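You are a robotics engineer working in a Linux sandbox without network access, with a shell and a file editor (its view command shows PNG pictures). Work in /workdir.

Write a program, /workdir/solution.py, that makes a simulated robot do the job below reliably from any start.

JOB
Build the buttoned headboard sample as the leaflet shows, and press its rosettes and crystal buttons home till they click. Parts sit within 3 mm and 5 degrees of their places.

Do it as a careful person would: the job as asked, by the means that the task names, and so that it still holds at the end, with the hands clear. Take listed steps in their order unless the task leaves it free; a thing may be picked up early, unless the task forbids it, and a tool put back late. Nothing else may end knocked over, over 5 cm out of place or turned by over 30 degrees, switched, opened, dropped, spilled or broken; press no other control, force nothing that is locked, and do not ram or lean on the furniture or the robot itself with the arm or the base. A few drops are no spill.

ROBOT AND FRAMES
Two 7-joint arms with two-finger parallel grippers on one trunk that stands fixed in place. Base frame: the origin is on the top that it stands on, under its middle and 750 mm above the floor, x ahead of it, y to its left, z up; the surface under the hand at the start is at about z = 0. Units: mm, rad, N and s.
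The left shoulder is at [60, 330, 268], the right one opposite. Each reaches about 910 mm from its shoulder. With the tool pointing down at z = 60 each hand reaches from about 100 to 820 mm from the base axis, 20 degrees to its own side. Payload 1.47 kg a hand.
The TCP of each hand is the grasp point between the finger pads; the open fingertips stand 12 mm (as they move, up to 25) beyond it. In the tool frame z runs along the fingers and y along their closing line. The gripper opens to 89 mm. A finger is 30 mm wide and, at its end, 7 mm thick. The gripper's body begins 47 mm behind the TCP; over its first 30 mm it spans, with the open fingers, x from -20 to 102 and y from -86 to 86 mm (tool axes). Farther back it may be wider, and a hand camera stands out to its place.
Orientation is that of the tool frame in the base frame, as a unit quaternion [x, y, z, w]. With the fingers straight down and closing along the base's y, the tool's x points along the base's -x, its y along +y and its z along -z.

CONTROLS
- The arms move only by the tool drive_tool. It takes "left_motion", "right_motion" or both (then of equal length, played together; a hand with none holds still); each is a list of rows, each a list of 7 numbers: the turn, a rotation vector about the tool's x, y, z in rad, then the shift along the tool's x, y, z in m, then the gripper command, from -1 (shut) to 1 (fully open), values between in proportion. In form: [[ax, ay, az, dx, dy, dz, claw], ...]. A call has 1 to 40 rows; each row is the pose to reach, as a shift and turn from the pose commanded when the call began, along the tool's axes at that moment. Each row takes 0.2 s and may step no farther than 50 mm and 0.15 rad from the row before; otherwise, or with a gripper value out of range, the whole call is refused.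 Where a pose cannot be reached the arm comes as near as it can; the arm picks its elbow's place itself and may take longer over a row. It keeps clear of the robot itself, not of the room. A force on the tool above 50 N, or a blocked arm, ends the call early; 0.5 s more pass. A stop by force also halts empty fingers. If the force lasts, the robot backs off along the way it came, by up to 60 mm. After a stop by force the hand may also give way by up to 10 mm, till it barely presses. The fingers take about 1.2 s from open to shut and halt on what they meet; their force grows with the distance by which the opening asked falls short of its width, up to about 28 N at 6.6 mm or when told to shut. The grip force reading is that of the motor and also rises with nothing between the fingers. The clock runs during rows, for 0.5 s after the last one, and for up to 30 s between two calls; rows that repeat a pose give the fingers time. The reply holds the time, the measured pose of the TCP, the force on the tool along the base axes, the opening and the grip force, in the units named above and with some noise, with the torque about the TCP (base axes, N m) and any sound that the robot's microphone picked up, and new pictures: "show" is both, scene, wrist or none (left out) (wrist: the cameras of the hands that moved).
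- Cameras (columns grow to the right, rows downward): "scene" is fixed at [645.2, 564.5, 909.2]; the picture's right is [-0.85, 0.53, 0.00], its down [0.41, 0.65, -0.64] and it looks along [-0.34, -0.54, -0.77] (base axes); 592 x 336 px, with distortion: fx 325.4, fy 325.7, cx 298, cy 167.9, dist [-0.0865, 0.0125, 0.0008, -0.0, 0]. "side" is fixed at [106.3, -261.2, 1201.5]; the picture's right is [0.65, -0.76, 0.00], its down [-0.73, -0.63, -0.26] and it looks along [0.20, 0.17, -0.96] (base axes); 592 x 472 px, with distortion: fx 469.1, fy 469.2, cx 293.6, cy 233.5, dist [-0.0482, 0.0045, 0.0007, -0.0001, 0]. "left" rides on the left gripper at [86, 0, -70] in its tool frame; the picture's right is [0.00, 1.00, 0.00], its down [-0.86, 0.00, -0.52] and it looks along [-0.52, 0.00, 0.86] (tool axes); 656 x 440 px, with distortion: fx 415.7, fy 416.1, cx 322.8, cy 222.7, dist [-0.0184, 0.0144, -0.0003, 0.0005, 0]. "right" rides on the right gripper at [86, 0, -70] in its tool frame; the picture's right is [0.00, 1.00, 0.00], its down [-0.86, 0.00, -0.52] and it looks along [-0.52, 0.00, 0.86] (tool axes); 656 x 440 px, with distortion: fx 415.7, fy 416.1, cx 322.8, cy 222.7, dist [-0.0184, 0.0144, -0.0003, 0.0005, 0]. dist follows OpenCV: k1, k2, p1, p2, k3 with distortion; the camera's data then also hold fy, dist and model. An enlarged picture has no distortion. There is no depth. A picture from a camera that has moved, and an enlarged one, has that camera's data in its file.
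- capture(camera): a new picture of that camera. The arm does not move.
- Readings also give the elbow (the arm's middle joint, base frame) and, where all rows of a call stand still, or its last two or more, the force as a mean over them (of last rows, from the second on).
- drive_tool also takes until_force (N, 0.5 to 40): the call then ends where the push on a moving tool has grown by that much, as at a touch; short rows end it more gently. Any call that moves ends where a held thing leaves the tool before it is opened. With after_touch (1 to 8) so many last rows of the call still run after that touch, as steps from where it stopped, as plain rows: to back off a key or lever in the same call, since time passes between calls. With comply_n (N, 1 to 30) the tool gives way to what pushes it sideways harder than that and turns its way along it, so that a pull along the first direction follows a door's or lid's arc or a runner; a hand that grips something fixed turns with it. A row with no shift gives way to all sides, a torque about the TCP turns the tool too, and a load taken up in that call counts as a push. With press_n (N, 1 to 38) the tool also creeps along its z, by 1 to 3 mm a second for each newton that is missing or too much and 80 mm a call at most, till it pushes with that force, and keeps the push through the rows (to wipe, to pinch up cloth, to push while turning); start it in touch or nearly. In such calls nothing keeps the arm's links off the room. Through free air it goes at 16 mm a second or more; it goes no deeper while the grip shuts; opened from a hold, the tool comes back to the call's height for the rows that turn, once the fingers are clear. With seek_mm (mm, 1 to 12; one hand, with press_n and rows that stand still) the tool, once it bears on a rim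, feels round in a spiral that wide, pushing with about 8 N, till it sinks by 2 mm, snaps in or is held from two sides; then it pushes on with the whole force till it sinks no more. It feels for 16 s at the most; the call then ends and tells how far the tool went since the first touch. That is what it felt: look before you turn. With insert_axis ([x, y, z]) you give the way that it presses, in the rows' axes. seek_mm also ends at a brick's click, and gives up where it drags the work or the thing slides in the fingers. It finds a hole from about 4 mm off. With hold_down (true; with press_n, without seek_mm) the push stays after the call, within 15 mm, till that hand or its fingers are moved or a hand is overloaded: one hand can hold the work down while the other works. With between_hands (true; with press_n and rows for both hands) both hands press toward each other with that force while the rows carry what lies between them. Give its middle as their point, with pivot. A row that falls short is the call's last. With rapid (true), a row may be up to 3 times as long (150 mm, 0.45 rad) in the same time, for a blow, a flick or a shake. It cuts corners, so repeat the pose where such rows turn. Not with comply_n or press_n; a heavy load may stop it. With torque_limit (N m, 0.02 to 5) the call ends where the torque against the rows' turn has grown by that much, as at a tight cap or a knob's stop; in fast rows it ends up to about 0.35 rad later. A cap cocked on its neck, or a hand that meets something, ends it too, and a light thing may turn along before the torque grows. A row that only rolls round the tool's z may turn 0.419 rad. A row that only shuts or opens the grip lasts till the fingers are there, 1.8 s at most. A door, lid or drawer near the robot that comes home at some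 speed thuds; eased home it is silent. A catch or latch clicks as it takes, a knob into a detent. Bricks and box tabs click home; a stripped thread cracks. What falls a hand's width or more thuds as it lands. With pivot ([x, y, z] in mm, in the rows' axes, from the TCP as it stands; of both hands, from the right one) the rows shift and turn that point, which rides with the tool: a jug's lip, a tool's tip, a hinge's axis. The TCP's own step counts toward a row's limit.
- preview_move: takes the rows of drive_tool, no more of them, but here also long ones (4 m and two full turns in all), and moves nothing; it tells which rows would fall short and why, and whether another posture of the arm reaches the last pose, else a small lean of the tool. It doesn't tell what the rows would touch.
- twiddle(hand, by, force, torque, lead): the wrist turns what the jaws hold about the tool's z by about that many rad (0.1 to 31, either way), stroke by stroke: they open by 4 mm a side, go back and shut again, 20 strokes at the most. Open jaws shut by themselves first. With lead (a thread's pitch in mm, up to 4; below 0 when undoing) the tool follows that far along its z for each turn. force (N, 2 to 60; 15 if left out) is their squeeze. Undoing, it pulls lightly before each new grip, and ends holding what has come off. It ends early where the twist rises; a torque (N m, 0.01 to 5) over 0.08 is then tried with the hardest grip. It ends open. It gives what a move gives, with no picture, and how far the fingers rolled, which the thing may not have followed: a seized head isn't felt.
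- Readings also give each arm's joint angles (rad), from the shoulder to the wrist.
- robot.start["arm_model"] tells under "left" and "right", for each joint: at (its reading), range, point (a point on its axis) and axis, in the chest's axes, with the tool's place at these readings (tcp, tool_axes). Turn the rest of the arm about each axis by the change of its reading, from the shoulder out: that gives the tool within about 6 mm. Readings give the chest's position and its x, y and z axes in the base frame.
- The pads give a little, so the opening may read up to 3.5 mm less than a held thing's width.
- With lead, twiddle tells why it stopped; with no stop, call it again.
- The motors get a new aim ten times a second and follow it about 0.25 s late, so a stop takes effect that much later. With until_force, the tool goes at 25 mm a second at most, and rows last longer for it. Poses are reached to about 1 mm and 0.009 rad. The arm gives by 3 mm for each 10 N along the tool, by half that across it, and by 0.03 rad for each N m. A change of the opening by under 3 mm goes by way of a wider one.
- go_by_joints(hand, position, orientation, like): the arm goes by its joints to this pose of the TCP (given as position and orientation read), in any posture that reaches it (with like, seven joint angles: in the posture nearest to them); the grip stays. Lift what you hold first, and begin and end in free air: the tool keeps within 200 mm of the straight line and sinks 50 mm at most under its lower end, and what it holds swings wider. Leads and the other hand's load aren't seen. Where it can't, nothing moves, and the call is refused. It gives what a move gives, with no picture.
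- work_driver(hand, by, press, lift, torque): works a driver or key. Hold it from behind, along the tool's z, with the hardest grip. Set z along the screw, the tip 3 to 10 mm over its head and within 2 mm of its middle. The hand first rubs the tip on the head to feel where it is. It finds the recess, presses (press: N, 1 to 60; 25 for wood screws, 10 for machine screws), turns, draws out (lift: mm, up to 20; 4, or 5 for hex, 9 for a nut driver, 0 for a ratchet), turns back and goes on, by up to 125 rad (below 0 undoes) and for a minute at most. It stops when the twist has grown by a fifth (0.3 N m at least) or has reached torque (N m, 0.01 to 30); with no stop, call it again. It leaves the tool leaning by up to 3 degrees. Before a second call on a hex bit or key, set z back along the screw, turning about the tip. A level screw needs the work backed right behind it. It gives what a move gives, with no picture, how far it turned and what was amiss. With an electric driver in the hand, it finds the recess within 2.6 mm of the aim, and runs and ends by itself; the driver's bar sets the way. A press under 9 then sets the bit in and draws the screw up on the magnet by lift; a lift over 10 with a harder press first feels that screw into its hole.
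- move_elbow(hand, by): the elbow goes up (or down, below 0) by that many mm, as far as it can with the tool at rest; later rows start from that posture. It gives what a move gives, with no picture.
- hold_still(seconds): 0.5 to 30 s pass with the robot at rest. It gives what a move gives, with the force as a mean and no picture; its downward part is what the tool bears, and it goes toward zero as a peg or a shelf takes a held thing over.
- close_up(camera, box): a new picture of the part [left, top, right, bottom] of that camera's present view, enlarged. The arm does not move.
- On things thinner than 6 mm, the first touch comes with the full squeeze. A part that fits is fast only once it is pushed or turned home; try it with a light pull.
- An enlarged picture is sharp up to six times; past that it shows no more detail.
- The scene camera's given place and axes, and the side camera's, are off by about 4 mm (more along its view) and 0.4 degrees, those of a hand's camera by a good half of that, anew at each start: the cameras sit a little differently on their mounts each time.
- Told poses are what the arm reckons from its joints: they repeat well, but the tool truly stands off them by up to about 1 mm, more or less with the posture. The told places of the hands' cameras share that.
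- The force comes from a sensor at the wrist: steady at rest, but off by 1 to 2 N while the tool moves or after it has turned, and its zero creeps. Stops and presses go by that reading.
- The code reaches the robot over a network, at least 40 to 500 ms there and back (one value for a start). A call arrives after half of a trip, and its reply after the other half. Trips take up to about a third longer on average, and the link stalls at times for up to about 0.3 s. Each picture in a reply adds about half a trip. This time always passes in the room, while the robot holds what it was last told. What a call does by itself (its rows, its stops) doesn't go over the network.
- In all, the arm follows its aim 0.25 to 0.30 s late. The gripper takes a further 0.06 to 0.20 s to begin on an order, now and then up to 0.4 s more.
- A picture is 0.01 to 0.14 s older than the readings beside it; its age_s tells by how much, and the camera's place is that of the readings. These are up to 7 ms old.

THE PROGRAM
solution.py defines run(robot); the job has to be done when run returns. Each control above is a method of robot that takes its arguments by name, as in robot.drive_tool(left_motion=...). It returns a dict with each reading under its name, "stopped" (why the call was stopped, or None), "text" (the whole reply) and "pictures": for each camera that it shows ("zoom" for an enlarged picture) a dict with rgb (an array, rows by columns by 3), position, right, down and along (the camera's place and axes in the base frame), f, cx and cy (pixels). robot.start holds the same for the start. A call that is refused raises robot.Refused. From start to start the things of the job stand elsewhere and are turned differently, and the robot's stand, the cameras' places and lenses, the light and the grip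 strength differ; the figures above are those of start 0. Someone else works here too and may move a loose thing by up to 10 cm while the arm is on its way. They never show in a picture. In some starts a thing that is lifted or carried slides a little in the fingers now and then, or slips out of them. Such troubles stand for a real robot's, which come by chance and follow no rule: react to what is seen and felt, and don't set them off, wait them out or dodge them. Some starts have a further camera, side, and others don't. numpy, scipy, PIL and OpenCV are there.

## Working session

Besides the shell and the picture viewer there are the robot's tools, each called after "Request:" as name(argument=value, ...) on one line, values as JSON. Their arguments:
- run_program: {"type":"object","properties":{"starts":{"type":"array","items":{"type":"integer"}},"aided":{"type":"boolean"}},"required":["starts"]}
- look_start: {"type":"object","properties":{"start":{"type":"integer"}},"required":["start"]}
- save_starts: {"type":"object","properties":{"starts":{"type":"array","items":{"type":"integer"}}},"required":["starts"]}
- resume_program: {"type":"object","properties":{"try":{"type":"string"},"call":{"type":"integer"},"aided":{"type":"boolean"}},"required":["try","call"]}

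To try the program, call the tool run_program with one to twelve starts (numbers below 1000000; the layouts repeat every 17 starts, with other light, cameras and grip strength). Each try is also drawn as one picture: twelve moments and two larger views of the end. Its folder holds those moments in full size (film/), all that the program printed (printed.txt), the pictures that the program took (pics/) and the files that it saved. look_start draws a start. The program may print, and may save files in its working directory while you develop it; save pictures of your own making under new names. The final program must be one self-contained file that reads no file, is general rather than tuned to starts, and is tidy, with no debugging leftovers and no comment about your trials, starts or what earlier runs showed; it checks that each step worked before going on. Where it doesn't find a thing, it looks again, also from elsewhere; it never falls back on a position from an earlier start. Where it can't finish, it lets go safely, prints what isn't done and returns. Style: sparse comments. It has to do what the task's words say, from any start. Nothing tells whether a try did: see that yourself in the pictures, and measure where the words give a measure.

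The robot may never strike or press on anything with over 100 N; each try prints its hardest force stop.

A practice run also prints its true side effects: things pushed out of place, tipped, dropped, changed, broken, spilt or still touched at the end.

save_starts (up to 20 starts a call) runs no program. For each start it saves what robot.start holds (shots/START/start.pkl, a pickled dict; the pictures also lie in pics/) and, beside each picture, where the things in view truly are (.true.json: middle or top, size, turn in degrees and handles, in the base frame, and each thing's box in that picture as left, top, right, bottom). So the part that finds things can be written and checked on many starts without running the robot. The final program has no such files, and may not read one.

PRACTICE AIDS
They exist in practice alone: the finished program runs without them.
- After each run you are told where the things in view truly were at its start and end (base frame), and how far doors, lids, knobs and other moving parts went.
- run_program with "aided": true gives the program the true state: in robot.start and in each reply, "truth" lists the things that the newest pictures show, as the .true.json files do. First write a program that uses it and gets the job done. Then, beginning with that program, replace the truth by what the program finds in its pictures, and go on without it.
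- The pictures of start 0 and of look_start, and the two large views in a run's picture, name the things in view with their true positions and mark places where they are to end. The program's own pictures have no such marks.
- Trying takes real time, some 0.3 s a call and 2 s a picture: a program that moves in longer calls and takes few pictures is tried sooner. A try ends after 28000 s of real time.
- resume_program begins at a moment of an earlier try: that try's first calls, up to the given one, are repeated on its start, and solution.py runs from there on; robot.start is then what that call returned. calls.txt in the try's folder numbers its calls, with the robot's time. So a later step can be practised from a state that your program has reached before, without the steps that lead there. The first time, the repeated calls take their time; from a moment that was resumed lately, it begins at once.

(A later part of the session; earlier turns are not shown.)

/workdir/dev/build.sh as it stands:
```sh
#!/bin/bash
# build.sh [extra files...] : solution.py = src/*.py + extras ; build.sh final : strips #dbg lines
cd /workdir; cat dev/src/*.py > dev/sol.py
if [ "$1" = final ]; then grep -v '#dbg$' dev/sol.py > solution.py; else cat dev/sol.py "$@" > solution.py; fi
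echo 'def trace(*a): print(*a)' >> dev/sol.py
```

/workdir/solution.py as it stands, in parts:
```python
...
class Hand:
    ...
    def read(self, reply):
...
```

```bash
cd /workdir; cat dev/src/g_arm.py dev/src/h_plan.py dev/src/i_hand.py
```

```text
# ---------------------------------------------------------------- arms

UPPER_ARM, FOREARM, WRIST = np.array([52.5, 0, 293.0]), np.array([-77.5, 0, 342.5]), np.array([-76.0, 0, 246.8])
FLANGE = np.diag([-1.0, -1.0, 1.0])


class Arm:
    """Kinematics of one arm, and the choice among the postures that reach a pose."""

    def __init__(self, model, chest):
        self.shoulder = np.array(model['point'][0]) + np.round(chest)
        self.low, self.high = np.array(model['range']).T
        up = np.sign(model['axis'][0][2])
        self.sign = np.array([up, 1, up, 1, up, 1, up])

    def joints_at(self, q):
        """Elbow, wrist and the tool's axes and place for joint angles q."""
        q = (q * self.sign).T
        upper = rz(q[0]) @ ry(q[1]) @ rz(q[2])
        fore = upper @ ry(q[3])
        hand = fore @ rz(q[4]) @ ry(q[5])
        elbow = self.shoulder + upper @ UPPER_ARM
        wrist = elbow + fore @ FOREARM
        return elbow, wrist, hand @ rz(q[6]) @ FLANGE, wrist + hand @ WRIST

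    def postures(self, T):
        q7 = np.radians(np.arange(-171, 172, 3.0))
        hand = T[:3, :3] @ FLANGE @ rz(-q7)
        wrist = T[:3, 3] - self.shoulder - hand @ WRIST
        a, b = np.linalg.norm(UPPER_ARM), np.linalg.norm(FOREARM)
        bend = ((wrist ** 2).sum(1) - a * a - b * b) / (2 * a * b)
        q4 = np.arccos(np.clip(bend, -1, 1)) + np.arctan2(*UPPER_ARM[::2]) - np.arctan2(*FOREARM[::2])
        in_fore = ry(-q4) @ UPPER_ARM + FOREARM
        in_hand = np.einsum('nji,nj->ni', hand, wrist)
        ok = np.tile((np.abs(bend) < 0.985) & (np.abs(in_hand[:, 1]) < np.abs(in_fore[:, 0])), 2)
        if not ok.any():
            return np.zeros((0, 7))
        q5 = np.arcsin(np.clip(-in_hand[:, 1] / in_fore[:, 0], -1, 1))
        q5 = np.r_[q5, wrap(PI - q5)][ok]
        q4, q7, hand, in_fore, in_hand = (np.concatenate([v, v])[ok] for v in (q4, q7, hand, in_fore, in_hand))
        q6 = wrap(np.arctan2(np.cos(q5) * in_fore[:, 0], in_fore[:, 2]) - np.arctan2(in_hand[:, 0], in_hand[:, 2]))
        upper = hand @ ry(-q6) @ rz(-q5) @ ry(-q4)
        k = np.where(upper[:, 2, 0] < 0, 1.0, -1.0)
        q1, q3 = np.arctan2(k * upper[:, 1, 2], k * upper[:, 0, 2]), np.arctan2(k * upper[:, 2, 1], -k * upper[:, 2, 0])
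        q = np.stack([q1, k * np.arccos(np.clip(upper[:, 2, 2], -1, 1)), q3, q4, q5, q6, q7], 1) * self.sign
        return q[((q > self.low + 0.05) & (q < self.high - 0.05)).all(1)]

    def strain(self, q):
        elbow, wrist, _, _ = self.joints_at(q)
        e, w = (elbow - self.shoulder).T, (wrist - self.shoulder).T
        sideways = (e[0] * w[1] - e[1] * w[0]) / np.maximum(np.hypot(w[0], w[1]), 1)
        near_end = np.maximum(0, 0.35 - np.minimum(q - self.low, self.high - q))
        return ((sideways / 130) ** 2 + 15 * (near_end ** 2).sum(1) + 0.15 * q[:, 2] ** 2 + 0.8 * (np.abs(q[:, 4]) > 1.5)
                + 20 * np.maximum(0, 0.95 - q[:, 3]) ** 2 + 20 * np.maximum(0, 0.3 - np.abs(q[:, 5])) ** 2
                + np.maximum(0, 100 - e[2]) / 20 + 3 * np.maximum(0, -0.8 - q[:, 1]))

    def best_posture(self, T, then=None, like=None):
        """The easiest posture at T and its strain; from it the tool can go straight to `then`, and the wrist lies as in `like`."""
        first = self.postures(T) if np.linalg.norm(T[:3, 3] - self.shoulder) < 900 else np.zeros((0, 7))
        if like is not None:
            first = first[(np.abs(first[:, 4] - like[4]) < 1.4) & (first[:, 5] * like[5] > 0)]
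        last = self.postures(then) if then is not None and len(first) else first
        if not len(last):
            return None, np.inf
        steps = np.linalg.norm(first[:, None] - last[None], axis=2)
        strain = (self.strain(first) + self.strain(last)[steps.argmin(1)]) / 2 + 8 * np.maximum(0, steps.min(1) - 0.9)
        return first[strain.argmin()], strain.min()


# ---------------------------------------------------------------- choosing grasps

TRAVEL_HEIGHT = 160.0
BITES = {'stile': (15, 8.5), 'rail': (15, 8.5), 'rosette': (14, 9), 'pink pad': (15,), 'teal pad': (15,), 'button': (5.5,)}


@dataclass
class Plan:
    """How a hand takes a part and where it puts it; `grip` is the part's pose in the tool's axes."""
    hand: object
    part: Part
    grip: np.ndarray
    opening: float
    goal: np.ndarray
    pick_posture: np.ndarray
    put_posture: np.ndarray
    cost: float


def clear_of_robot(T):
    """The pose, moved up and away from the nearest of the robot's columns till the hand has room to swing."""
    column = min(ROBOT[:3], key=lambda part: apart(part.T, T)).T
    for _ in range(8):
        if apart(column, T) > 300 or COLUMNS.hand_gap(T, 44) > 16:
            break
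        T = pose((*10 * (T - column)[:2, 3] / apart(column, T), 6)) @ T
    return T


def way_out(T):
    """From a grasp: up, back along the fingers, and on to the height of travel."""
    lifted = raised(T, 30)
    backed = lifted @ pose((0, 0, -50))
    return [T, lifted, backed, clear_of_robot(raised(backed, max(0, TRAVEL_HEIGHT - backed[2, 3])))]


def grips(part):
    """Ways to hold the part, as (awkwardness, its pose in the tool's axes), the plainest first."""
    _, width, height = part.shape.size
    across = np.arctan2(part.T[2, 1], part.T[2, 0])
    spins = across + np.arange(24) * PI / 12 if part.kind in ROUND else (0, PI)
    shifts = (0,) if part.kind == 'rosette' else (0, -7, 7) if part.kind == 'button' else (0, -15, 15, -30, 30, -45, 45)
    tilts = (0, -0.15, 0.15, -0.3, 0.3, -0.45, 0.45) + (-0.6, 0.6) * (part.kind == 'button')
    ways = []
    for spin, tilt, shift, bite in product(spins, tilts, shifts, BITES[part.kind]):
        R = downward(spin, tilt)
        if part.kind == 'button':
            tip = np.array([0, 0, BUTTON_HEAD]) + R @ (shift, 0, bite + abs(tilt) * 2)
        else:
            tip = np.array([shift, 0, height - bite + FINGER_HALF * abs(np.sin(tilt))])
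        tool = pose(tip - fingertip(width) * R[:, 2], R)
        slant = np.arccos(np.clip(-(part.T @ tool)[2, 2], -1, 1))
        low = apply(part.T @ tool, finger_points(round(width)))[:, 2].min()
        if slant < 1.0 and low > 1.5:
            awkward = 4 * abs(tilt) + 1.5 * slant + abs(shift) / (12 if part.kind == 'button' else 30)
            ways.append((awkward + (BITES[part.kind][0] - bite) / 6, inv(tool)))
    return sorted(ways, key=lambda way: way[0])


def centred(kind, grip):
    """The grip once the closing fingers have squared the part up between them."""
    middle = Part(kind, grip).middle
    face = grip[1, :3] * ((1, 1, 0) if kind in ROUND else (0, 1, 0))
    turn = Rotation.from_rotvec(np.cross(grip[:3, :3] @ face / np.linalg.norm(face), (0, 1, 0))).as_matrix()
    return pose(middle * (1, 0, 1), turn) @ pose(-middle) @ grip


def cramped(gap):
    return np.inf if gap < 1.2 else 3 * max(0.0, 1 - gap / 9) ** 2


def pick_room(obstacles, part, grip):
    """The cost of the lack of room for this grasp, and the opening to come in with."""
    way, width = way_out(part.T @ inv(grip)), round(part.shape.size[1])
    options = [(cramped(obstacles.hand_gap(way[0], width + more)) + cost, width + more) for more, cost in ((16, 0), (11, 0.3), (6, 1))]
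    cost, opening = min(options)
    if np.isfinite(cost):
        steps = [raised(way[0], 15), way[1], way[2], way[3]]
        cost = max(cost, cramped(min(obstacles.hand_gap(T, opening) for T in steps)))
        cost += cramped(8 + min(obstacles.gap(apply(T @ grip, part.shape.cloud)) for T in steps[1:]))
    return cost, opening


def put_choice(arm, like, obstacles, kind, grip, goals):
    """The cheapest of the goals (cost, pose) for a part held like this: (cost, pose, posture)."""
    best, width = (np.inf, None, None), round(SHAPES[kind].size[1])
    for cost, goal in goals:
        if cost < best[0] - 0.3:
            T = goal @ inv(grip)
            posture, strain = arm.best_posture(way_out(T)[-1], T, like)
            if cost + strain < min(best[0], 6):
                cost += strain + cramped(min(obstacles.hand_gap(step, width + 10) for step in way_out(T)))
                best = min(best, (cost, goal, posture), key=lambda option: option[0])
    return best


def best_plan(hands, part, pick_obstacles, put_obstacles, goals, barred=()):
    """The cheapest way to bring the part to one of the poses that goals(hand, grip) offers, or None."""
    best = None
    for (awkward, grip), hand in product(grips(part), hands):
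        limit = best.cost - 0.1 if best else 16
        if awkward > limit:
            break
        T = part.T @ inv(grip)
        failed = [np.linalg.norm(turn_between(T, U)) for other, U in barred if other is hand and apart(T, U) < 25]
        if min(failed, default=PI) < 0.35:
            continue
        posture, strain = hand.arm.best_posture(way_out(T)[-1], T)
        cost = awkward + strain + hand.reluctance + hand.effort(part.middle) / 2 + 1.2 * len(failed)
        if strain > 6 or cost > limit:
            continue
        room, opening = pick_room(pick_obstacles, part, grip)
        if cost + room < limit:
            more, goal, put_posture = put_choice(hand.arm, posture, put_obstacles, part.kind, grip, goals(hand, grip))
            if cost + room + more < limit:
                best = Plan(hand, part, grip, opening, goal, posture, put_posture, cost + room + more)
    return best


def seat_goals(board, seat):
    """A seat's poses that look alike; those come first in which the camera hangs over the board's inside."""
    def goals(_, grip):
        spins = np.arange(12) * PI / 6 if seat.kind in ROUND else (0, PI)
        poses = [board.T @ seat.T @ flat(0, 0, 0, spin) for spin in spins]
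        inward = board.T[:2, 3] - poses[0][:2, 3]
        costs = [abs(0.3 + (T @ inv(grip))[:2, 0] @ inward / 160) * (0.7 if seat.kind in ROUND else 0) for T in poses]
        return sorted(zip(costs, poses), key=lambda goal: goal[0])
    return goals


# ---------------------------------------------------------------- moving a hand

class Setback(Exception):
    """A step went otherwise than it should; the job looks again round `place`, if there is one, and tries anew."""

    def __init__(self, text, place=None):
        super().__init__(text)
        self.place = place


class Hand:
    def __init__(self, robot, name):
        self.robot, self.name = robot, name
        self.arm = Arm(robot.start['arm_model'][name], robot.start['chest position'])
        self.side = np.sign(self.arm.shoulder[1])
        self.offset = np.eye(4)
        self.claw, self.load, self.sounds, self.parked, self.reluctance = 1.0, None, [], False, 0.0
        self.read(robot.start)

    def read(self, reply):
        def get(key):
            return np.array(reply[f'{self.name}_{key}'], float)

        self.T = pose(get('position'), Rotation.from_quat(get('orientation')).as_matrix())
        self.joints, self.force, self.opening = get('joint angles'), get('ft_force'), float(get('opening'))
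        self.stopped = reply.get('stopped')
        self.torque = get('ft_torque') * 1000  #dbg
        self.sounds += [sound for sound in ('pop', 'snap') if sound in str(reply.get('heard', ''))]
        if self.load and self.opening < self.load.shape.size[1] - 6:
            kind, self.load = self.load.kind, None
            raise Setback(f'the {kind} slipped out', self.T[:3, 3])

    @property
    def points(self):
        """Points all over the hand and its load, in the tool's axes."""
        load = [apply(self.load.T, self.load.shape.cloud)] if self.load else []
        return np.vstack([finger_points(round(self.opening))[::5], body_points(round(self.opening))] + load)

    def rows(self, poses, step):
        rows, last = [], self.T
        for T in poses:
            shift, turn = T[:3, 3] - last[:3, 3], turn_between(last, T)
            count = int(max(np.linalg.norm(shift) / step, np.linalg.norm(turn) / 0.1)) + 1
            for share in np.arange(1, count + 1) / count:
                row = inv(self.T) @ pose(last[:3, 3] + share * shift, last[:3, :3] @ Rotation.from_rotvec(share * turn).as_matrix())
                rows.append([*Rotation.from_matrix(row[:3, :3]).as_rotvec().tolist(), *(row[:3, 3] / 1000).tolist(), self.claw])
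            last = T
        return rows

    def move(self, *poses, step=30.0, **options):
        """Goes straight from pose to pose; tells whether it was stopped."""
        rows = self.rows(poses, step)
        self.parked = False
        self.read(self.robot.drive_tool(**{f'{self.name}_motion': rows[:40]}, **options))
        if len(rows) > 40 and not self.stopped:
            return self.move(poses[-1], step=step, **options)
        return bool(self.stopped)

    def reaches(self, *poses):
        reply = self.robot.preview_move(**{f'{self.name}_motion': self.rows(poses, 30)[:40]})
        'every row is in reach' in reply['text'] or trace('preview', reply['text'][:300])  #dbg
        return 'every row is in reach' in reply['text']

    def settle(self, T, within=0.5):
        for _ in range(4):
            if apart(self.T, T) < within and np.linalg.norm(turn_between(self.T, T)) < 0.008 * within:
                return
            self.move(pose(self.T[:3, 3] + 0.8 * (T[:3, 3] - self.T[:3, 3]), T[:3, :3]))

    def open_to(self, opening):
        claw = float(np.clip(2 * opening / FULL_OPENING - 1, -1, 1))
        if claw != self.claw:
            self.claw = claw
            self.move(self.T)

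    def look(self):
        picture = self.robot.capture(camera=self.name)['pictures'][self.name]
        return View(picture, self.offset, self.opening)

    def free_way(self, obstacles, start, end):
        """Whether the hand and its load stay clear while the joints turn evenly from one posture to the other."""
        count = int(np.abs(end - start).max() / 0.1) + 3
        _, _, axes, places = self.arm.joints_at(np.linspace(start, end, count))
        if places[:, 2].min() < min(places[0, 2], places[-1, 2]) - 40:
            return False
        for things, margin in ((obstacles, 25), (COLUMNS, 15)):
            gaps = [things.gap(apply(pose(p, R), self.points)) for p, R in zip(places, axes)]
            if min(gaps) < min(gaps[0] - 3, gaps[-1] - 3, margin):
                return False
        return True

    def swing(self, T, posture):
        try:
            reply = self.robot.go_by_joints(hand=self.name, position=T[:3, 3].tolist(), like=posture.tolist(),
                                            orientation=Rotation.from_matrix(T[:3, :3]).as_quat().tolist())
        except self.robot.Refused as refusal:
            self.refusals = getattr(self, 'refusals', 0) + 1; self.refusals < 30 and trace('refused', self.T[:3, 3], self.joints, T[:3, 3], posture)  #dbg
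            return False
        self.parked = False
        self.read(reply)
        return not self.stopped

    def travel(self, obstacles, T, posture):
        """Goes to T by the joints, over a stop on the way if need be; tells whether it got there."""
        if self.free_way(obstacles, self.joints, posture) and self.swing(T, posture):
            return True
        middle = (self.joints + posture) / 2
        _, _, axes, place = (value[0] for value in self.arm.joints_at(middle[None]))
        halfway = [pose((*place[:2] + (ahead, 0), height), axes) for ahead, height in product((0, 90), (240, 320))]
        stops = [(U, self.arm.best_posture(U, like=posture)[0]) for U in halfway] + [stop[1:] for stop in self.lookouts]
        stops = sorted((stop for stop in stops if stop[1] is not None), key=lambda stop: np.abs(stop[1] - middle).sum())
        for U, between in stops[:40]:
            if min(things.gap(apply(U, self.points)) for things in (obstacles, COLUMNS)) < 30:
                continue
            if self.free_way(obstacles, self.joints, between) and self.free_way(obstacles, between, posture):
                trace('via', U[:3, 3])  #dbg
                if self.swing(U, between):
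                    return self.swing(T, posture)
        return False

    def lower(self, floor):
        """Lowers the load till the tool is at this height, giving way to chamfers; stops where it lands on a flat."""
        self.read(self.robot.hold_still(seconds=0.5))
        rest = self.force
        while self.T[2, 3] > floor + 0.7 and self.move(raised(self.T, floor - self.T[2, 3]), step=1.2, until_force=4):
            touch, push = self.T[2, 3], np.zeros(3)
            for _ in range(12):
                give = 0.6 * push[:2] / max(1, np.linalg.norm(push[:2]) / 1.4)
                self.move(*[flat(*give, -0.9) @ self.T] * 3)
                push = self.force - rest
                trace('      step %.1f' % (self.T[2, 3] - floor), self.T[:2, 3], push)  #dbg
                if push[2] > 5.5 or self.T[2, 3] < floor + 0.7:
                    return
                if self.T[2, 3] < touch - 2 and push[2] < 1.5:
                    break
            else:
                return

    def effort(self, p):
        """How hard a place is to work at: far from this arm's shoulder, or near the other's."""
        own, other = (np.linalg.norm(p[:2] - self.arm.shoulder[:2] * (1, side)) for side in (1, -1))
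        return (max(0, own - 580) / 90) ** 2 + (max(0, 290 - other) / 60) ** 2

    def station(self, bearing, distance, turn, height=300.0):
        """A pose given from the shoulder, with angles counted away from the other arm."""
        bearing, turn = self.side * np.radians([bearing, turn])
        return pose((*self.arm.shoulder[:2] + distance * np.array([np.cos(bearing), np.sin(bearing)]), height), downward(bearing + turn))

    @cached_property
    def lookouts(self):
        """Easy places high over the table, as (strain, pose, posture)."""
        poses = [self.station(*place) for place in product(range(-75, 106, 15), (300, 380, 460), range(30, 360, 30))]
        stops = [(*self.arm.best_posture(T), T) for T in poses if T[0, 3] < 520]
        return [(strain, T, posture) for posture, strain, T in stops if strain < 1]
```

```bash
cd /workdir; cat dev/src/j_job.py
```

```text
# ---------------------------------------------------------------- the job

SURFACE = {'stile': BOARD_TOP, 'rail': BOARD_TOP, 'rosette': FRAME_TOP, 'pink pad': FRAME_TOP, 'teal pad': PAD_TOP - 1,
           'button': PAD_TOP}
ENTRY = {'stile': 29, 'rail': 20, 'rosette': 11, 'pink pad': 18, 'teal pad': 23, 'button': 33}
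SPIRAL = [np.sqrt(k) * np.array([np.cos(2.4 * k - 2.4), np.sin(2.4 * k - 2.4)]) for k in range(1, 13)]


class Job:
    def __init__(self, robot):
        self.hands = [Hand(robot, 'left'), Hand(robot, 'right')]
        self.board = self.holder = self.leaflet = None
        self.loose, self.seated, self.barred = [], {}, []

    # ------------------------------------------------------------ what is where

    @property
    def room(self):
        """What stands round the work, with the walls behind the leaflet and beside the table."""
        back = self.leaflet.T[0, 3] + 190 if self.leaflet else 680
        side = min(-700, self.board.T[1, 3] - 850) if self.board else -700
        walls = [Part('wall', flat(back, 0)), Part('wall', flat(0, side, 0, -PI / 2))]
        return ROBOT + walls + [part for part in (self.leaflet, self.holder) if part]

    @property
    def work(self):
        """The board with all that is on it."""
        if not self.board:
            return []
        dowels = [Part('dowel', self.board.T @ flat(x, y)) for x, y in DOWELS]
        return [self.board] + dowels + [Part(part.kind, self.board.T @ part.T) for part in self.seated.values()]

    @property
    def missing(self):
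        kinds = [seat.kind for seat in SEATS if seat not in self.seated]
        for part in self.loose + [hand.load for hand in self.hands if hand.load]:
            kinds.remove(part.kind)
        return kinds

    def things(self, without=None):
        return [part for part in self.room + self.work + self.loose if part is not without and part.kind != 'wall']

    def obstacles(self, without=None):
        return Obstacles([part for part in self.room + self.work + self.loose if part is not without])

    @property
    def surroundings(self):
        """All that an arm must keep clear of, apart from the robot itself."""
        return Obstacles(self.room[len(ROBOT):] + self.work + self.loose)

    def travel(self, hand, T, posture):
        """Brings the hand to T, with the other one out of the way."""
        for other in self.hands:
            if other is not hand:
                self.park(other)
        if not hand.travel(self.surroundings, T, posture):
            raise Setback('no free way')

    def park(self, hand):
        if not hand.parked:
            self.rise(hand)
            T = hand.station(95 if hand.side > 0 else 40, 425, 130, 330)
            hand.parked = hand.travel(self.surroundings, T, hand.arm.best_posture(T)[0])

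    def rise(self, hand):
        if hand.T[2, 3] < TRAVEL_HEIGHT - 10 or COLUMNS.hand_gap(hand.T, 44) < 10:
            hand.move(*way_out(hand.T)[1:], until_force=15)

    # ------------------------------------------------------------ looking round

    def survey(self, low, high, skip=()):
        """Pictures that together show the table between the corners, from two sides where they can."""
        spots = lattice(zip((*low, 25), (*high, 25)), 20)
        reach = np.min([np.linalg.norm(spots[:, :2] - hand.arm.shoulder[:2], axis=1) for hand in self.hands], 0)
        spots = spots[(reach < 790) & (reach > 75) & (np.linalg.norm(spots[:, :2], axis=1) > 60)]
        obstacles, stops, shows = self.obstacles(), [], []
        for hand in self.hands:
            for _, T, posture in hand.lookouts:
                if obstacles.hand_gap(T, 0) > 15 and not any(np.allclose(T, view.tool, atol=5) for view in skip):
                    stops.append((hand, T, posture))
                    shows.append(in_sight(T @ MOUNT, spots))
        shows, chosen = np.array(shows, float), []
        for turn in range(60):
            count = shows[chosen].sum(0)
            gain = shows @ np.select([count == 0, count == 1, count == 2], [1.0, 0.3, 0.05], 0)
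            if gain.max() > min(18, len(spots) / 12):
                chosen.append(gain.argmax())
            elif chosen and turn < 40:
                chosen.pop(0)
        views = []
        for hand, T, posture in (stops[i] for i in sorted(chosen)):
            try:
                if not hand.load:
                    hand.open_to(2)
                self.travel(hand, T, posture)
                views.append(hand.look())
            except Setback:
                continue
        trace('survey', len(views))  #dbg
        return views

    def looks_round(self, hands, place, height):
        """Pictures of a place from this high, each from a side that is as new as can be."""
        obstacles, options, yaws = self.obstacles(), [], []
        for hand, yaw, back, more in product(hands, np.arange(12) * PI / 6, (30, 80, 130), (0, 70)):
            T = pose((*place[:2] - back * np.array([np.cos(yaw), np.sin(yaw)]), height + more), downward(yaw))
            posture, strain = hand.arm.best_posture(T)
            if strain < 1.5 and obstacles.hand_gap(T, 89) > 25 and unblocked(T @ MOUNT, place[None])[0]:
                options.append((back / 300 + more / 150 + strain / 3, hand, yaw, T, posture))
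        while options:
            options.sort(key=lambda o: min([abs(wrap(o[2] - yaw)) for yaw in yaws], default=0) - o[0] - 0.3 * o[1].parked)
            _, hand, yaw, T, posture = options.pop()
            try:
                self.travel(hand, T, posture)
            except Setback:
                continue
            yaws.append(yaw)
            if not hand.load:
                hand.open_to(FULL_OPENING)
            yield hand.look()

    def calibrate(self, hand):
        """Finds how the hand's camera truly sits, from three looks at the board's holes."""
        marks = np.array([(x, y, BOARD_TOP) for x, y in SOCKETS + DOWELS])
        views, seen = [], []
        for view in islice(self.looks_round([hand], self.board.middle, 190), 8):
            board = Part('board', fit([view], [self.board], (9, 9, 0, 0, 0, 0.04))[0] @ self.board.T)
            D, share, _ = fit([view], [board], (3, 3, 5, 0.01, 0.01, 0.01))
            views.append(view)
            if share > 0.55:
                uv = view.pix(apply(D @ board.T, marks))
                shown = sample(view.clear, uv)[:, 0] > 0.99
                seen.append((view, marks[shown], uv[shown]))
                if len(seen) == 3:
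                    break
        if len(seen) < 2:
            raise Setback("the board can't be made out from near")

        def errors(x):
            hand.offset[:] = twist(x[:6])
            T = self.board.T @ flat(x[6], x[7], 0, x[8])
            return np.concatenate([(view.pix(apply(T, P)) - uv).ravel() for view, P, uv in seen] + [x[:3] / 10, x[3:6] / 0.02])

        x = least_squares(errors, np.zeros(9), x_scale=[1, 1, 1, 0.003, 0.003, 0.003, 1, 1, 0.01]).x
        hand.offset[:] = twist(x[:6])
        trace('calibrated', hand.name, x[:3], x[3:6] * 1000, np.sqrt((errors(x) ** 2).mean()))  #dbg
        self.board.T = self.board.T @ flat(x[6], x[7], 0, x[8])
        return views

    def table(self):
        if not self.board:
            return (-40, -720), (800, 900)
        return (-40, self.board.T[1, 3] - 640), (self.leaflet.T[0, 3] + 190, self.board.T[1, 3] + 640)

    def take_stock(self, views, low, high):
        """Adds the missing parts that the pictures show."""
        for family in (('pink pad', 'teal pad'), ('stile', 'rail'), ('rosette',), ('button',)):
            wanted = [kind for kind in self.missing if kind in family]
            for part in find(views, wanted, self.things(), low, high) if wanted else ():
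                if part.score > 0.3 and part.kind in self.missing:
                    self.loose.append(part)
                (0.27 < part.score < 0.45) and trace('  found', part.kind, part.middle, round(part.score, 2), round(part.lean, 2), part in self.loose)  #dbg

    def first_look(self):
        views = []
        for _ in range(2):
            views += self.survey((200, -300), (620, 480), views)
            boards = find(views, ['board'], ROBOT, (0, -700), (800, 900))
            if boards and boards[0].score > 0.35:
                break
        else:
            raise Setback("the board isn't to be seen")
        self.board = boards[0]
        self.leaflet = find_leaflet(views, self.board)
        for hand in self.hands[::-1]:
            views += self.calibrate(hand)
        views += self.survey(*self.table())
        self.holder = next((part for part in find(views, ['holder'], self.things(), *self.table()) if part.score > 0.3), None)
        trace('board', self.board.T[:3, 3], yaw_of(self.board.T), 'leaflet', self.leaflet.T[:3, 3], 'holder', self.holder and self.holder.middle)  #dbg
        self.take_stock(views, *self.table())
        return views

    def look_again(self, near=None):
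        """Forgets where the loose parts near a point were, and finds them anew; failing that, all over the table."""
        areas = [self.table()] * 2 if near is None else [(near[:2] - 230, near[:2] + 230), self.table()]
        views = []
        for low, high in areas:
            low, high = np.maximum(low, self.table()[0]), np.minimum(high, self.table()[1])
            views += self.survey(low, high, views)
            self.loose = [part for part in self.loose if (part.middle[:2] < low + 30).any() or (part.middle[:2] > high - 30).any()]
            self.take_stock(views, low, high)
            if not self.missing:
                return

    # ------------------------------------------------------------ taking a part

    def choose(self, kind):
        """Shares the seats out among the loose parts by reach, and plans for the pair that is easiest now."""
        parts = [part for part in self.loose if part.kind == kind]
        seats = [seat for seat in SEATS if seat.kind == kind and seat not in self.seated]
        efforts = np.array([[min(hand.effort(part.middle) + hand.effort(place) for hand in self.hands)
                             + np.linalg.norm(part.middle - place) / 1000
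                             for place in (apply(self.board.T, seat.middle) for seat in seats)] for part in parts])
        shared = sorted(zip(*linear_sum_assignment(efforts)), key=lambda pair: efforts[pair])
        plans = []
        for i, j in shared + [(i, efforts[i].argmin()) for i, j in shared if j != efforts[i].argmin()]:
            plan = self.plan(parts[i], seats[j])
            if plan:
                plans.append((plan.cost + 3 * ((i, j) not in shared), plan, seats[j]))
                if plan.cost < 1.5:
                    break
        return min(plans, key=lambda option: option[0], default=(0, None, None))[1:]

    def plan(self, part, seat):
        for hand in self.hands:
            hand.reluctance = 0.3 * hand.parked
        around = Obstacles(self.room + [other for other in self.loose if other is not part])
        return best_plan(self.hands, part, self.obstacles(part), around, seat_goals(self.board, seat), self.barred)

    def locate(self, view, part, lengthwise=True):
        """Fits a loose part to a near picture."""
        span = (7 * lengthwise, 7, 0, 0, 0, 0 if part.kind in ROUND else 0.05)
        D, share, count = fit([view], [part], span, self.things(part), pose(part.middle, rz(yaw_of(part.T))))
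        seen = Part(part.kind, D @ part.T)
        alike = resemblance(view, view.clear, seen, 0.2)
        trace('locate', part.kind, seen.middle, 'moved', seen.middle - part.middle, 'share %.2f alike %.2f n %d' % (share, alike, count))  #dbg
        if share < 0.4 or alike < 0.3:
            raise Setback(f"the {part.kind} isn't where it was", part.middle)
        part.T = seen.T

    def over_end(self, hand, part, T):
        """The pose T, moved along a bar till the camera looks straight down on its end; None where there is no room."""
        along = part.T[:3, 0] * np.sign(part.T[:3, 0] @ T[:3, 0])
        end, obstacles = part.middle + along * part.shape.size[0] / 2, self.obstacles()
        for shift in range(0, 150, 10):
            U = pose(shift * along) @ T
            if obstacles.hand_gap(U, round(hand.opening)) < 5:
                return None
            _, down, ahead = apply(inv(U @ MOUNT), end)
            if down > -0.45 * ahead:
                return U if hand.reaches(U) else None

    def pick(self, plan):
        hand, part = plan.hand, plan.part

        def way():
            return way_out(part.T @ inv(plan.grip))

        def approach(*poses, step=5.0):
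            if hand.move(*poses, step=step, until_force=5):
                raise Setback(f'the hand met something on its way to the {part.kind}', part.middle)

        trace('pick', hand.name, part.kind, part.middle, 'cost %.1f' % plan.cost, 'tilt %.2f' % np.arccos(min(1, -way()[0][2, 2])), plan.opening, plan.pick_posture)  #dbg
        self.barred.append((hand, way()[0]))
        self.travel(hand, way()[3], plan.pick_posture)
        hand.open_to(plan.opening)
        self.locate(hand.look(), part)
        if not hand.reaches(*way()[2::-1]):
            raise Setback(f"the arm can't get down to the {part.kind}")
        over_end = self.over_end(hand, part, way()[2]) if part.kind in BARS else None
        if over_end is not None:
            approach(over_end)
            self.locate(hand.look(), part)
        approach(*way()[2:0:-1])
        self.locate(hand.look(), part, part.kind not in BARS)
        hand.settle(way()[1], 1.0)
        approach(way()[0], step=2.5)
        grip = inv(hand.T) @ part.T
        trace('at grasp', (inv(way()[0]) @ hand.T)[:3, 3])  #dbg
        hand.open_to(0)
        if abs(hand.opening - part.shape.size[1] + 1) > 3:
            hand.open_to(plan.opening)
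            raise Setback(f'the fingers missed the {part.kind}', part.middle)
        self.loose.remove(part)
        hand.sounds.clear()
        hand.load = Part(part.kind, centred(part.kind, grip))
        if hand.move(way()[1], step=5, until_force=12) or hand.move(*way()[2:], until_force=12):
            raise Setback(f'the {part.kind} caught on something')
        self.barred.pop()

    def check_grip(self, hand, view):
        """Finds how far the load has slid down or swung between the fingers."""
        held = Part(hand.load.kind, view.tool @ hand.load.T)
        across = view.tool[:3, 1]
        frame = pose(held.middle, square_up([np.cross(across, (0, 0, 1)), across, (0, 0, 1)]))
        span = {'button': (0, 1, 4, 0.08, 0.12, 0), 'rosette': (0, 1, 5, 0, 0.1, 0)}.get(held.kind, (5 * (held.kind not in BARS), 1.5, 5, 0.02, 0.1, 0.015))
        D, share, count = fit([view], [held], span, frame=frame)
        grip = inv(view.tool) @ D @ held.T
        trace('in hand', held.kind, Part(held.kind, grip).middle - hand.load.middle, 'turn', Rotation.from_matrix(grip[:3, :3] @ hand.load.T[:3, :3].T).as_rotvec() * 1000, 'share %.2f n %d' % (share, count))  #dbg
        if share > 0.4:
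            hand.load.T = grip
        return share > 0.4

    # ------------------------------------------------------------ seating a part

    def track(self, view, hiding=(), least=0.55):
        """The board's pose as this picture has it, or None."""
        work, frame = self.work, pose(view.tool[:3, 3] * (1, 1, 0))
        D, share, count = fit([view], work, (4, 4, 2, 0.008, 0.008, 0.015), work + self.loose + list(hiding), frame)
        T = D @ self.board.T
        trace('track', T[:3, 3] - self.board.T[:3, 3], turn_between(self.board.T, T) * 1000, 'share %.2f n %d' % (share, count))  #dbg
        if share > least:
            self.board.T = flat(*T[:2, 3], 0, yaw_of(T))
            return T

    def find_board(self, hand):
        """Finds the work anew from high above, after it has been moved."""
        self.rise(hand)
        views = []
        stops = [stop for stop in hand.lookouts if self.obstacles().hand_gap(stop[1], 0) > 15]
        spots = apply(self.board.T, lattice(((-200, 200), (-230, 230), (20, 20)), 30))
        for _, T, posture in sorted(stops, key=lambda stop: -in_sight(stop[1] @ MOUNT, spots).sum())[:6]:
            if len(views) < 2 and hand.travel(self.surroundings, T, posture):
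                views.append(hand.look())
        work, guesses = self.work[:1] + self.work[5:13], []
        for view, x, y, turn in product(views[:1], range(-90, 91, 45), range(-90, 91, 45), (-0.25, 0, 0.25)):
            T = self.board.T @ flat(x, y, 0, turn)
            parts = [Part(part.kind, T @ inv(self.board.T) @ part.T) for part in work]
            D, share, _ = fit([view], parts, (24, 24, 0, 0, 0, 0.13), parts)
            guesses.append(Part('board', D @ T, share))
        for guess in sorted(guesses, key=lambda guess: -guess.score)[:4]:
            parts = [Part(part.kind, guess.T @ inv(self.board.T) @ part.T) for part in self.work]
            D, share, _ = fit(views, parts, (6, 6, 0, 0, 0, 0.03), parts)
            trace('board again', (D @ guess.T)[:3, 3], 'share %.2f %.2f' % (guess.score, share))  #dbg
            if share > 0.5:
                self.board.T = D @ guess.T
                return
        raise Setback("the board isn't to be found")

    def carry(self, hand, goals, around, height):
        """Brings the load this high over the easiest of the goals; gives that goal and a picture."""
        _, goal, posture = put_choice(hand.arm, hand.joints, around, hand.load.kind, hand.load.T, goals(hand, hand.load.T))
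        if goal is None:
            raise Setback(f"the {hand.load.kind} can't be put there as it is held")
        self.travel(hand, way_out(goal @ inv(hand.load.T))[3], posture)
        if hand.move(raised(goal @ inv(hand.load.T), height), until_force=8, step=5):
            raise Setback(f'the {hand.load.kind} met something on its way')
        view = hand.look()
        self.check_grip(hand, view)
        return goal, view

    def put(self, hand, seat):
        kind = seat.kind
        for least in (0.55, 0.45, 0.35):
            goal, view = self.carry(hand, seat_goals(self.board, seat), Obstacles(self.room + self.loose), ENTRY[kind] + 40)
            local = inv(self.board.T) @ goal
            board = self.track(view, [Part(kind, view.tool @ hand.load.T)], least)
            if board is not None:
                break
            self.find_board(hand)
        else:
            raise Setback("the board can't be made out from near")
        outward = flat(*0.6 * np.sign(seat.T[:2, 3]) * (kind in BARS))
        if not self.insert(hand, kind, board @ outward @ local @ inv(hand.load.T)):
            raise Setback(f"the {kind} won't go in")
        self.release(hand)
        part = self.inspect(hand, seat, local)
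        if kind in ROUND:
            hand = self.press(hand, part)
        self.seated[seat] = part
        self.rise(hand)

    def release(self, hand):
        width, hand.load = hand.load.shape.size[1], None
        hand.open_to(width + 10)
        hand.move(raised(hand.T, 20), step=5)
        hand.move(raised(hand.T, 60))

    def insert(self, hand, kind, T):
        """Lowers the load toward the tool pose T; where it lands on a flat, it tries the places round about."""
        fingers = apply(T, finger_points(round(hand.opening)))[:, 2].min()
        release = max(SURFACE[kind] + 1 - fingers, 2.5 if kind in ROUND else -1)
        aim, level, pokes = T, np.inf, []
        hand.move(raised(T, ENTRY[kind] + 6), step=10, until_force=8)
        while True:
            hand.settle(raised(aim, min(level, ENTRY[kind] + 1) + 4))
            hand.lower(T[2, 3] + release)
            height = hand.T[2, 3] - T[2, 3]
            trace('insert', kind, 'off', hand.T[:2, 3] - T[:2, 3], 'height %.1f release %.1f' % (height, release), height > release + 2)  #dbg
            if height < release + 2:
                return True
            if height < level - 5:
                inside = height < ENTRY[kind] - 5
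                spacing = (0.6, 0.6) if inside or 'pad' in kind else (2.2, 1.0) if kind in BARS else (1.4, 1.4)
                middle = pose((*hand.T[:2, 3], T[2, 3]), T[:3, :3]) if np.isfinite(level) else T
                level, pokes = height, [flat(*T[:2, :2] @ (spacing * poke)) @ middle for poke in SPIRAL]
            if not pokes:
                return False
            aim = pokes.pop(0)
            hand.move(raised(hand.T, max(level, height) + 5 - height), step=3)

    def inspect(self, hand, seat, local):
        """Looks how the part sits on the board; gives it in the board's axes."""
        view = hand.look()
        board = self.track(view, [Part(seat.kind, self.board.T @ local)])
        board = self.board.T if board is None else board
        part = Part(seat.kind, board @ local)
        D, share, count = fit([view], [part], (3, 3, 3, 0.03, 0.03, 0 if seat.kind in ROUND else 0.02), self.work)
        off = inv(board) @ D @ part.T
        trace('inspect', seat.kind, off[:3, 3] - local[:3, 3], turn_between(local, off) * 1000, 'share %.2f n %d' % (share, count), hand.sounds)  #dbg
        return Part(seat.kind, local if seat.kind in ROUND else flat(*off[:2, 3], local[2, 3], yaw_of(off)))

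    def pressing_pose(self, part, yaw, tilt=0.0):
        """The tool's pose when the shut fingertips bear on the part's middle, with it home."""
        top = apply(self.board.T @ part.T, (0, 0, part.shape.size[2]))
        return pose(top, downward(yaw, tilt)) @ pose((-12 * np.sign(tilt), 0, -fingertip(0) - 3.5 * abs(tilt)))

    def come_to_press(self, part):
        """Brings the hand that reaches the part best over it; gives that hand and its yaw and tilt."""
        around, options = Obstacles(self.room + self.loose), []
        for hand, yaw, tilt in product(self.hands, np.arange(12) * PI / 6, (0, -0.2, 0.2)):
            way = way_out(self.pressing_pose(part, yaw, tilt))
            posture, strain = hand.arm.best_posture(way[3], way[0])
            if strain < 6:
                cost = strain + 8 * abs(tilt) + hand.effort(way[0][:3, 3]) + cramped(min(around.hand_gap(T, 0) for T in way))
                options.append((cost, hand, yaw, tilt, way, posture))
        for cost, hand, yaw, tilt, way, posture in sorted(options, key=lambda option: option[0])[:4]:
            if np.isfinite(cost):
                hand.open_to(44)
                self.travel(hand, way[3], posture)
                if hand.reaches(*way[2::-1]):
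                    hand.move(way[2])
                    self.track(hand.look(), [Part(part.kind, self.board.T @ part.T)])
                    return hand, yaw, tilt
        raise Setback(f'no hand gets at the {part.kind} to press it')

    def press(self, hand, part):
        """Presses the part home with shut fingertips; gives the hand that did it."""
        yaw, tilt = yaw_of(hand.T) + PI, 0.0
        T = self.pressing_pose(part, yaw)
        if Obstacles(self.room + self.loose).hand_gap(T, 0) < 5 or not hand.reaches(raised(T, 18), raised(T, -3)):
            self.rise(hand)
            hand, yaw, tilt = self.come_to_press(part)
            T = self.pressing_pose(part, yaw, tilt)
        hand.open_to(0)
        hand.move(raised(T, 18), until_force=8, step=10)
        for force in (10, 18):
            hand.settle(raised(T, 14), 1.0)
            touched = hand.move(raised(T, -8), step=1, until_force=force)
            height = hand.T[2, 3] - T[2, 3]
            trace('press', 'height %.1f' % height, touched, hand.sounds)  #dbg
            hand.move(raised(hand.T, 12), step=5)
            if touched and (hand.sounds[-1:] == ['snap'] or height < 1 and force > 10):
                return hand
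        raise Setback(f"the {part.kind} didn't click home")

    def fill(self, kind):
        """Seats one more part of this kind; tells whether it did."""
        place = None
        for _ in range(8):
            try:
                if place is not None or not any(part.kind == kind for part in self.loose):
                    self.look_again(place)
                    if not any(part.kind == kind for part in self.loose):
                        return False
                plan, seat = self.choose(kind)
                if not plan:
                    print('no plan')  #dbg
                    return False
                self.pick(plan)
                self.put(plan.hand, seat)
                return True
            except Setback as setback:
                print(f'{kind}: {setback}')
                trace('SETBACK')  #dbg
                place = setback.place
                for hand in self.hands:
                    if hand.load:
                        return False
                    self.rise(hand)
        return False


def run(robot):
    job = Job(robot)
    job.first_look()
    for seat in SEATS:
        if not job.fill(seat.kind):
            print('not done:', seat.kind)
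            break
    for hand in job.hands:
        job.park(hand)
```

```bash
cd /workdir; bash dev/build.sh dev/debug.py dev/x_drop.py; python -c "import ast;ast.parse(open('solution.py').read())"; tail -5 solution.py; ls runs/017_start1
```

```text
    if mode == 'A':
        for kind, over in [('stile', 1), ('rail', 0)] + [('rosette', 0)] * 4 + [('pink pad', 0)] + [('button', 0)] * 6 + [('rail', 1), ('teal pad', 1)]: drop(kind, over)
    else:
        for seat in SEATS[:4 if mode == 'B' else 12]: job.fill(seat.kind)
        for kind in ['rosette'] * 4 + ['pink pad', 'teal pad'] if mode == 'B' else ['button'] * 6: drop(kind, 1)
calls.txt
film
film.png
log.pkl
pics
printed.txt
solution.py
trace.txt
```

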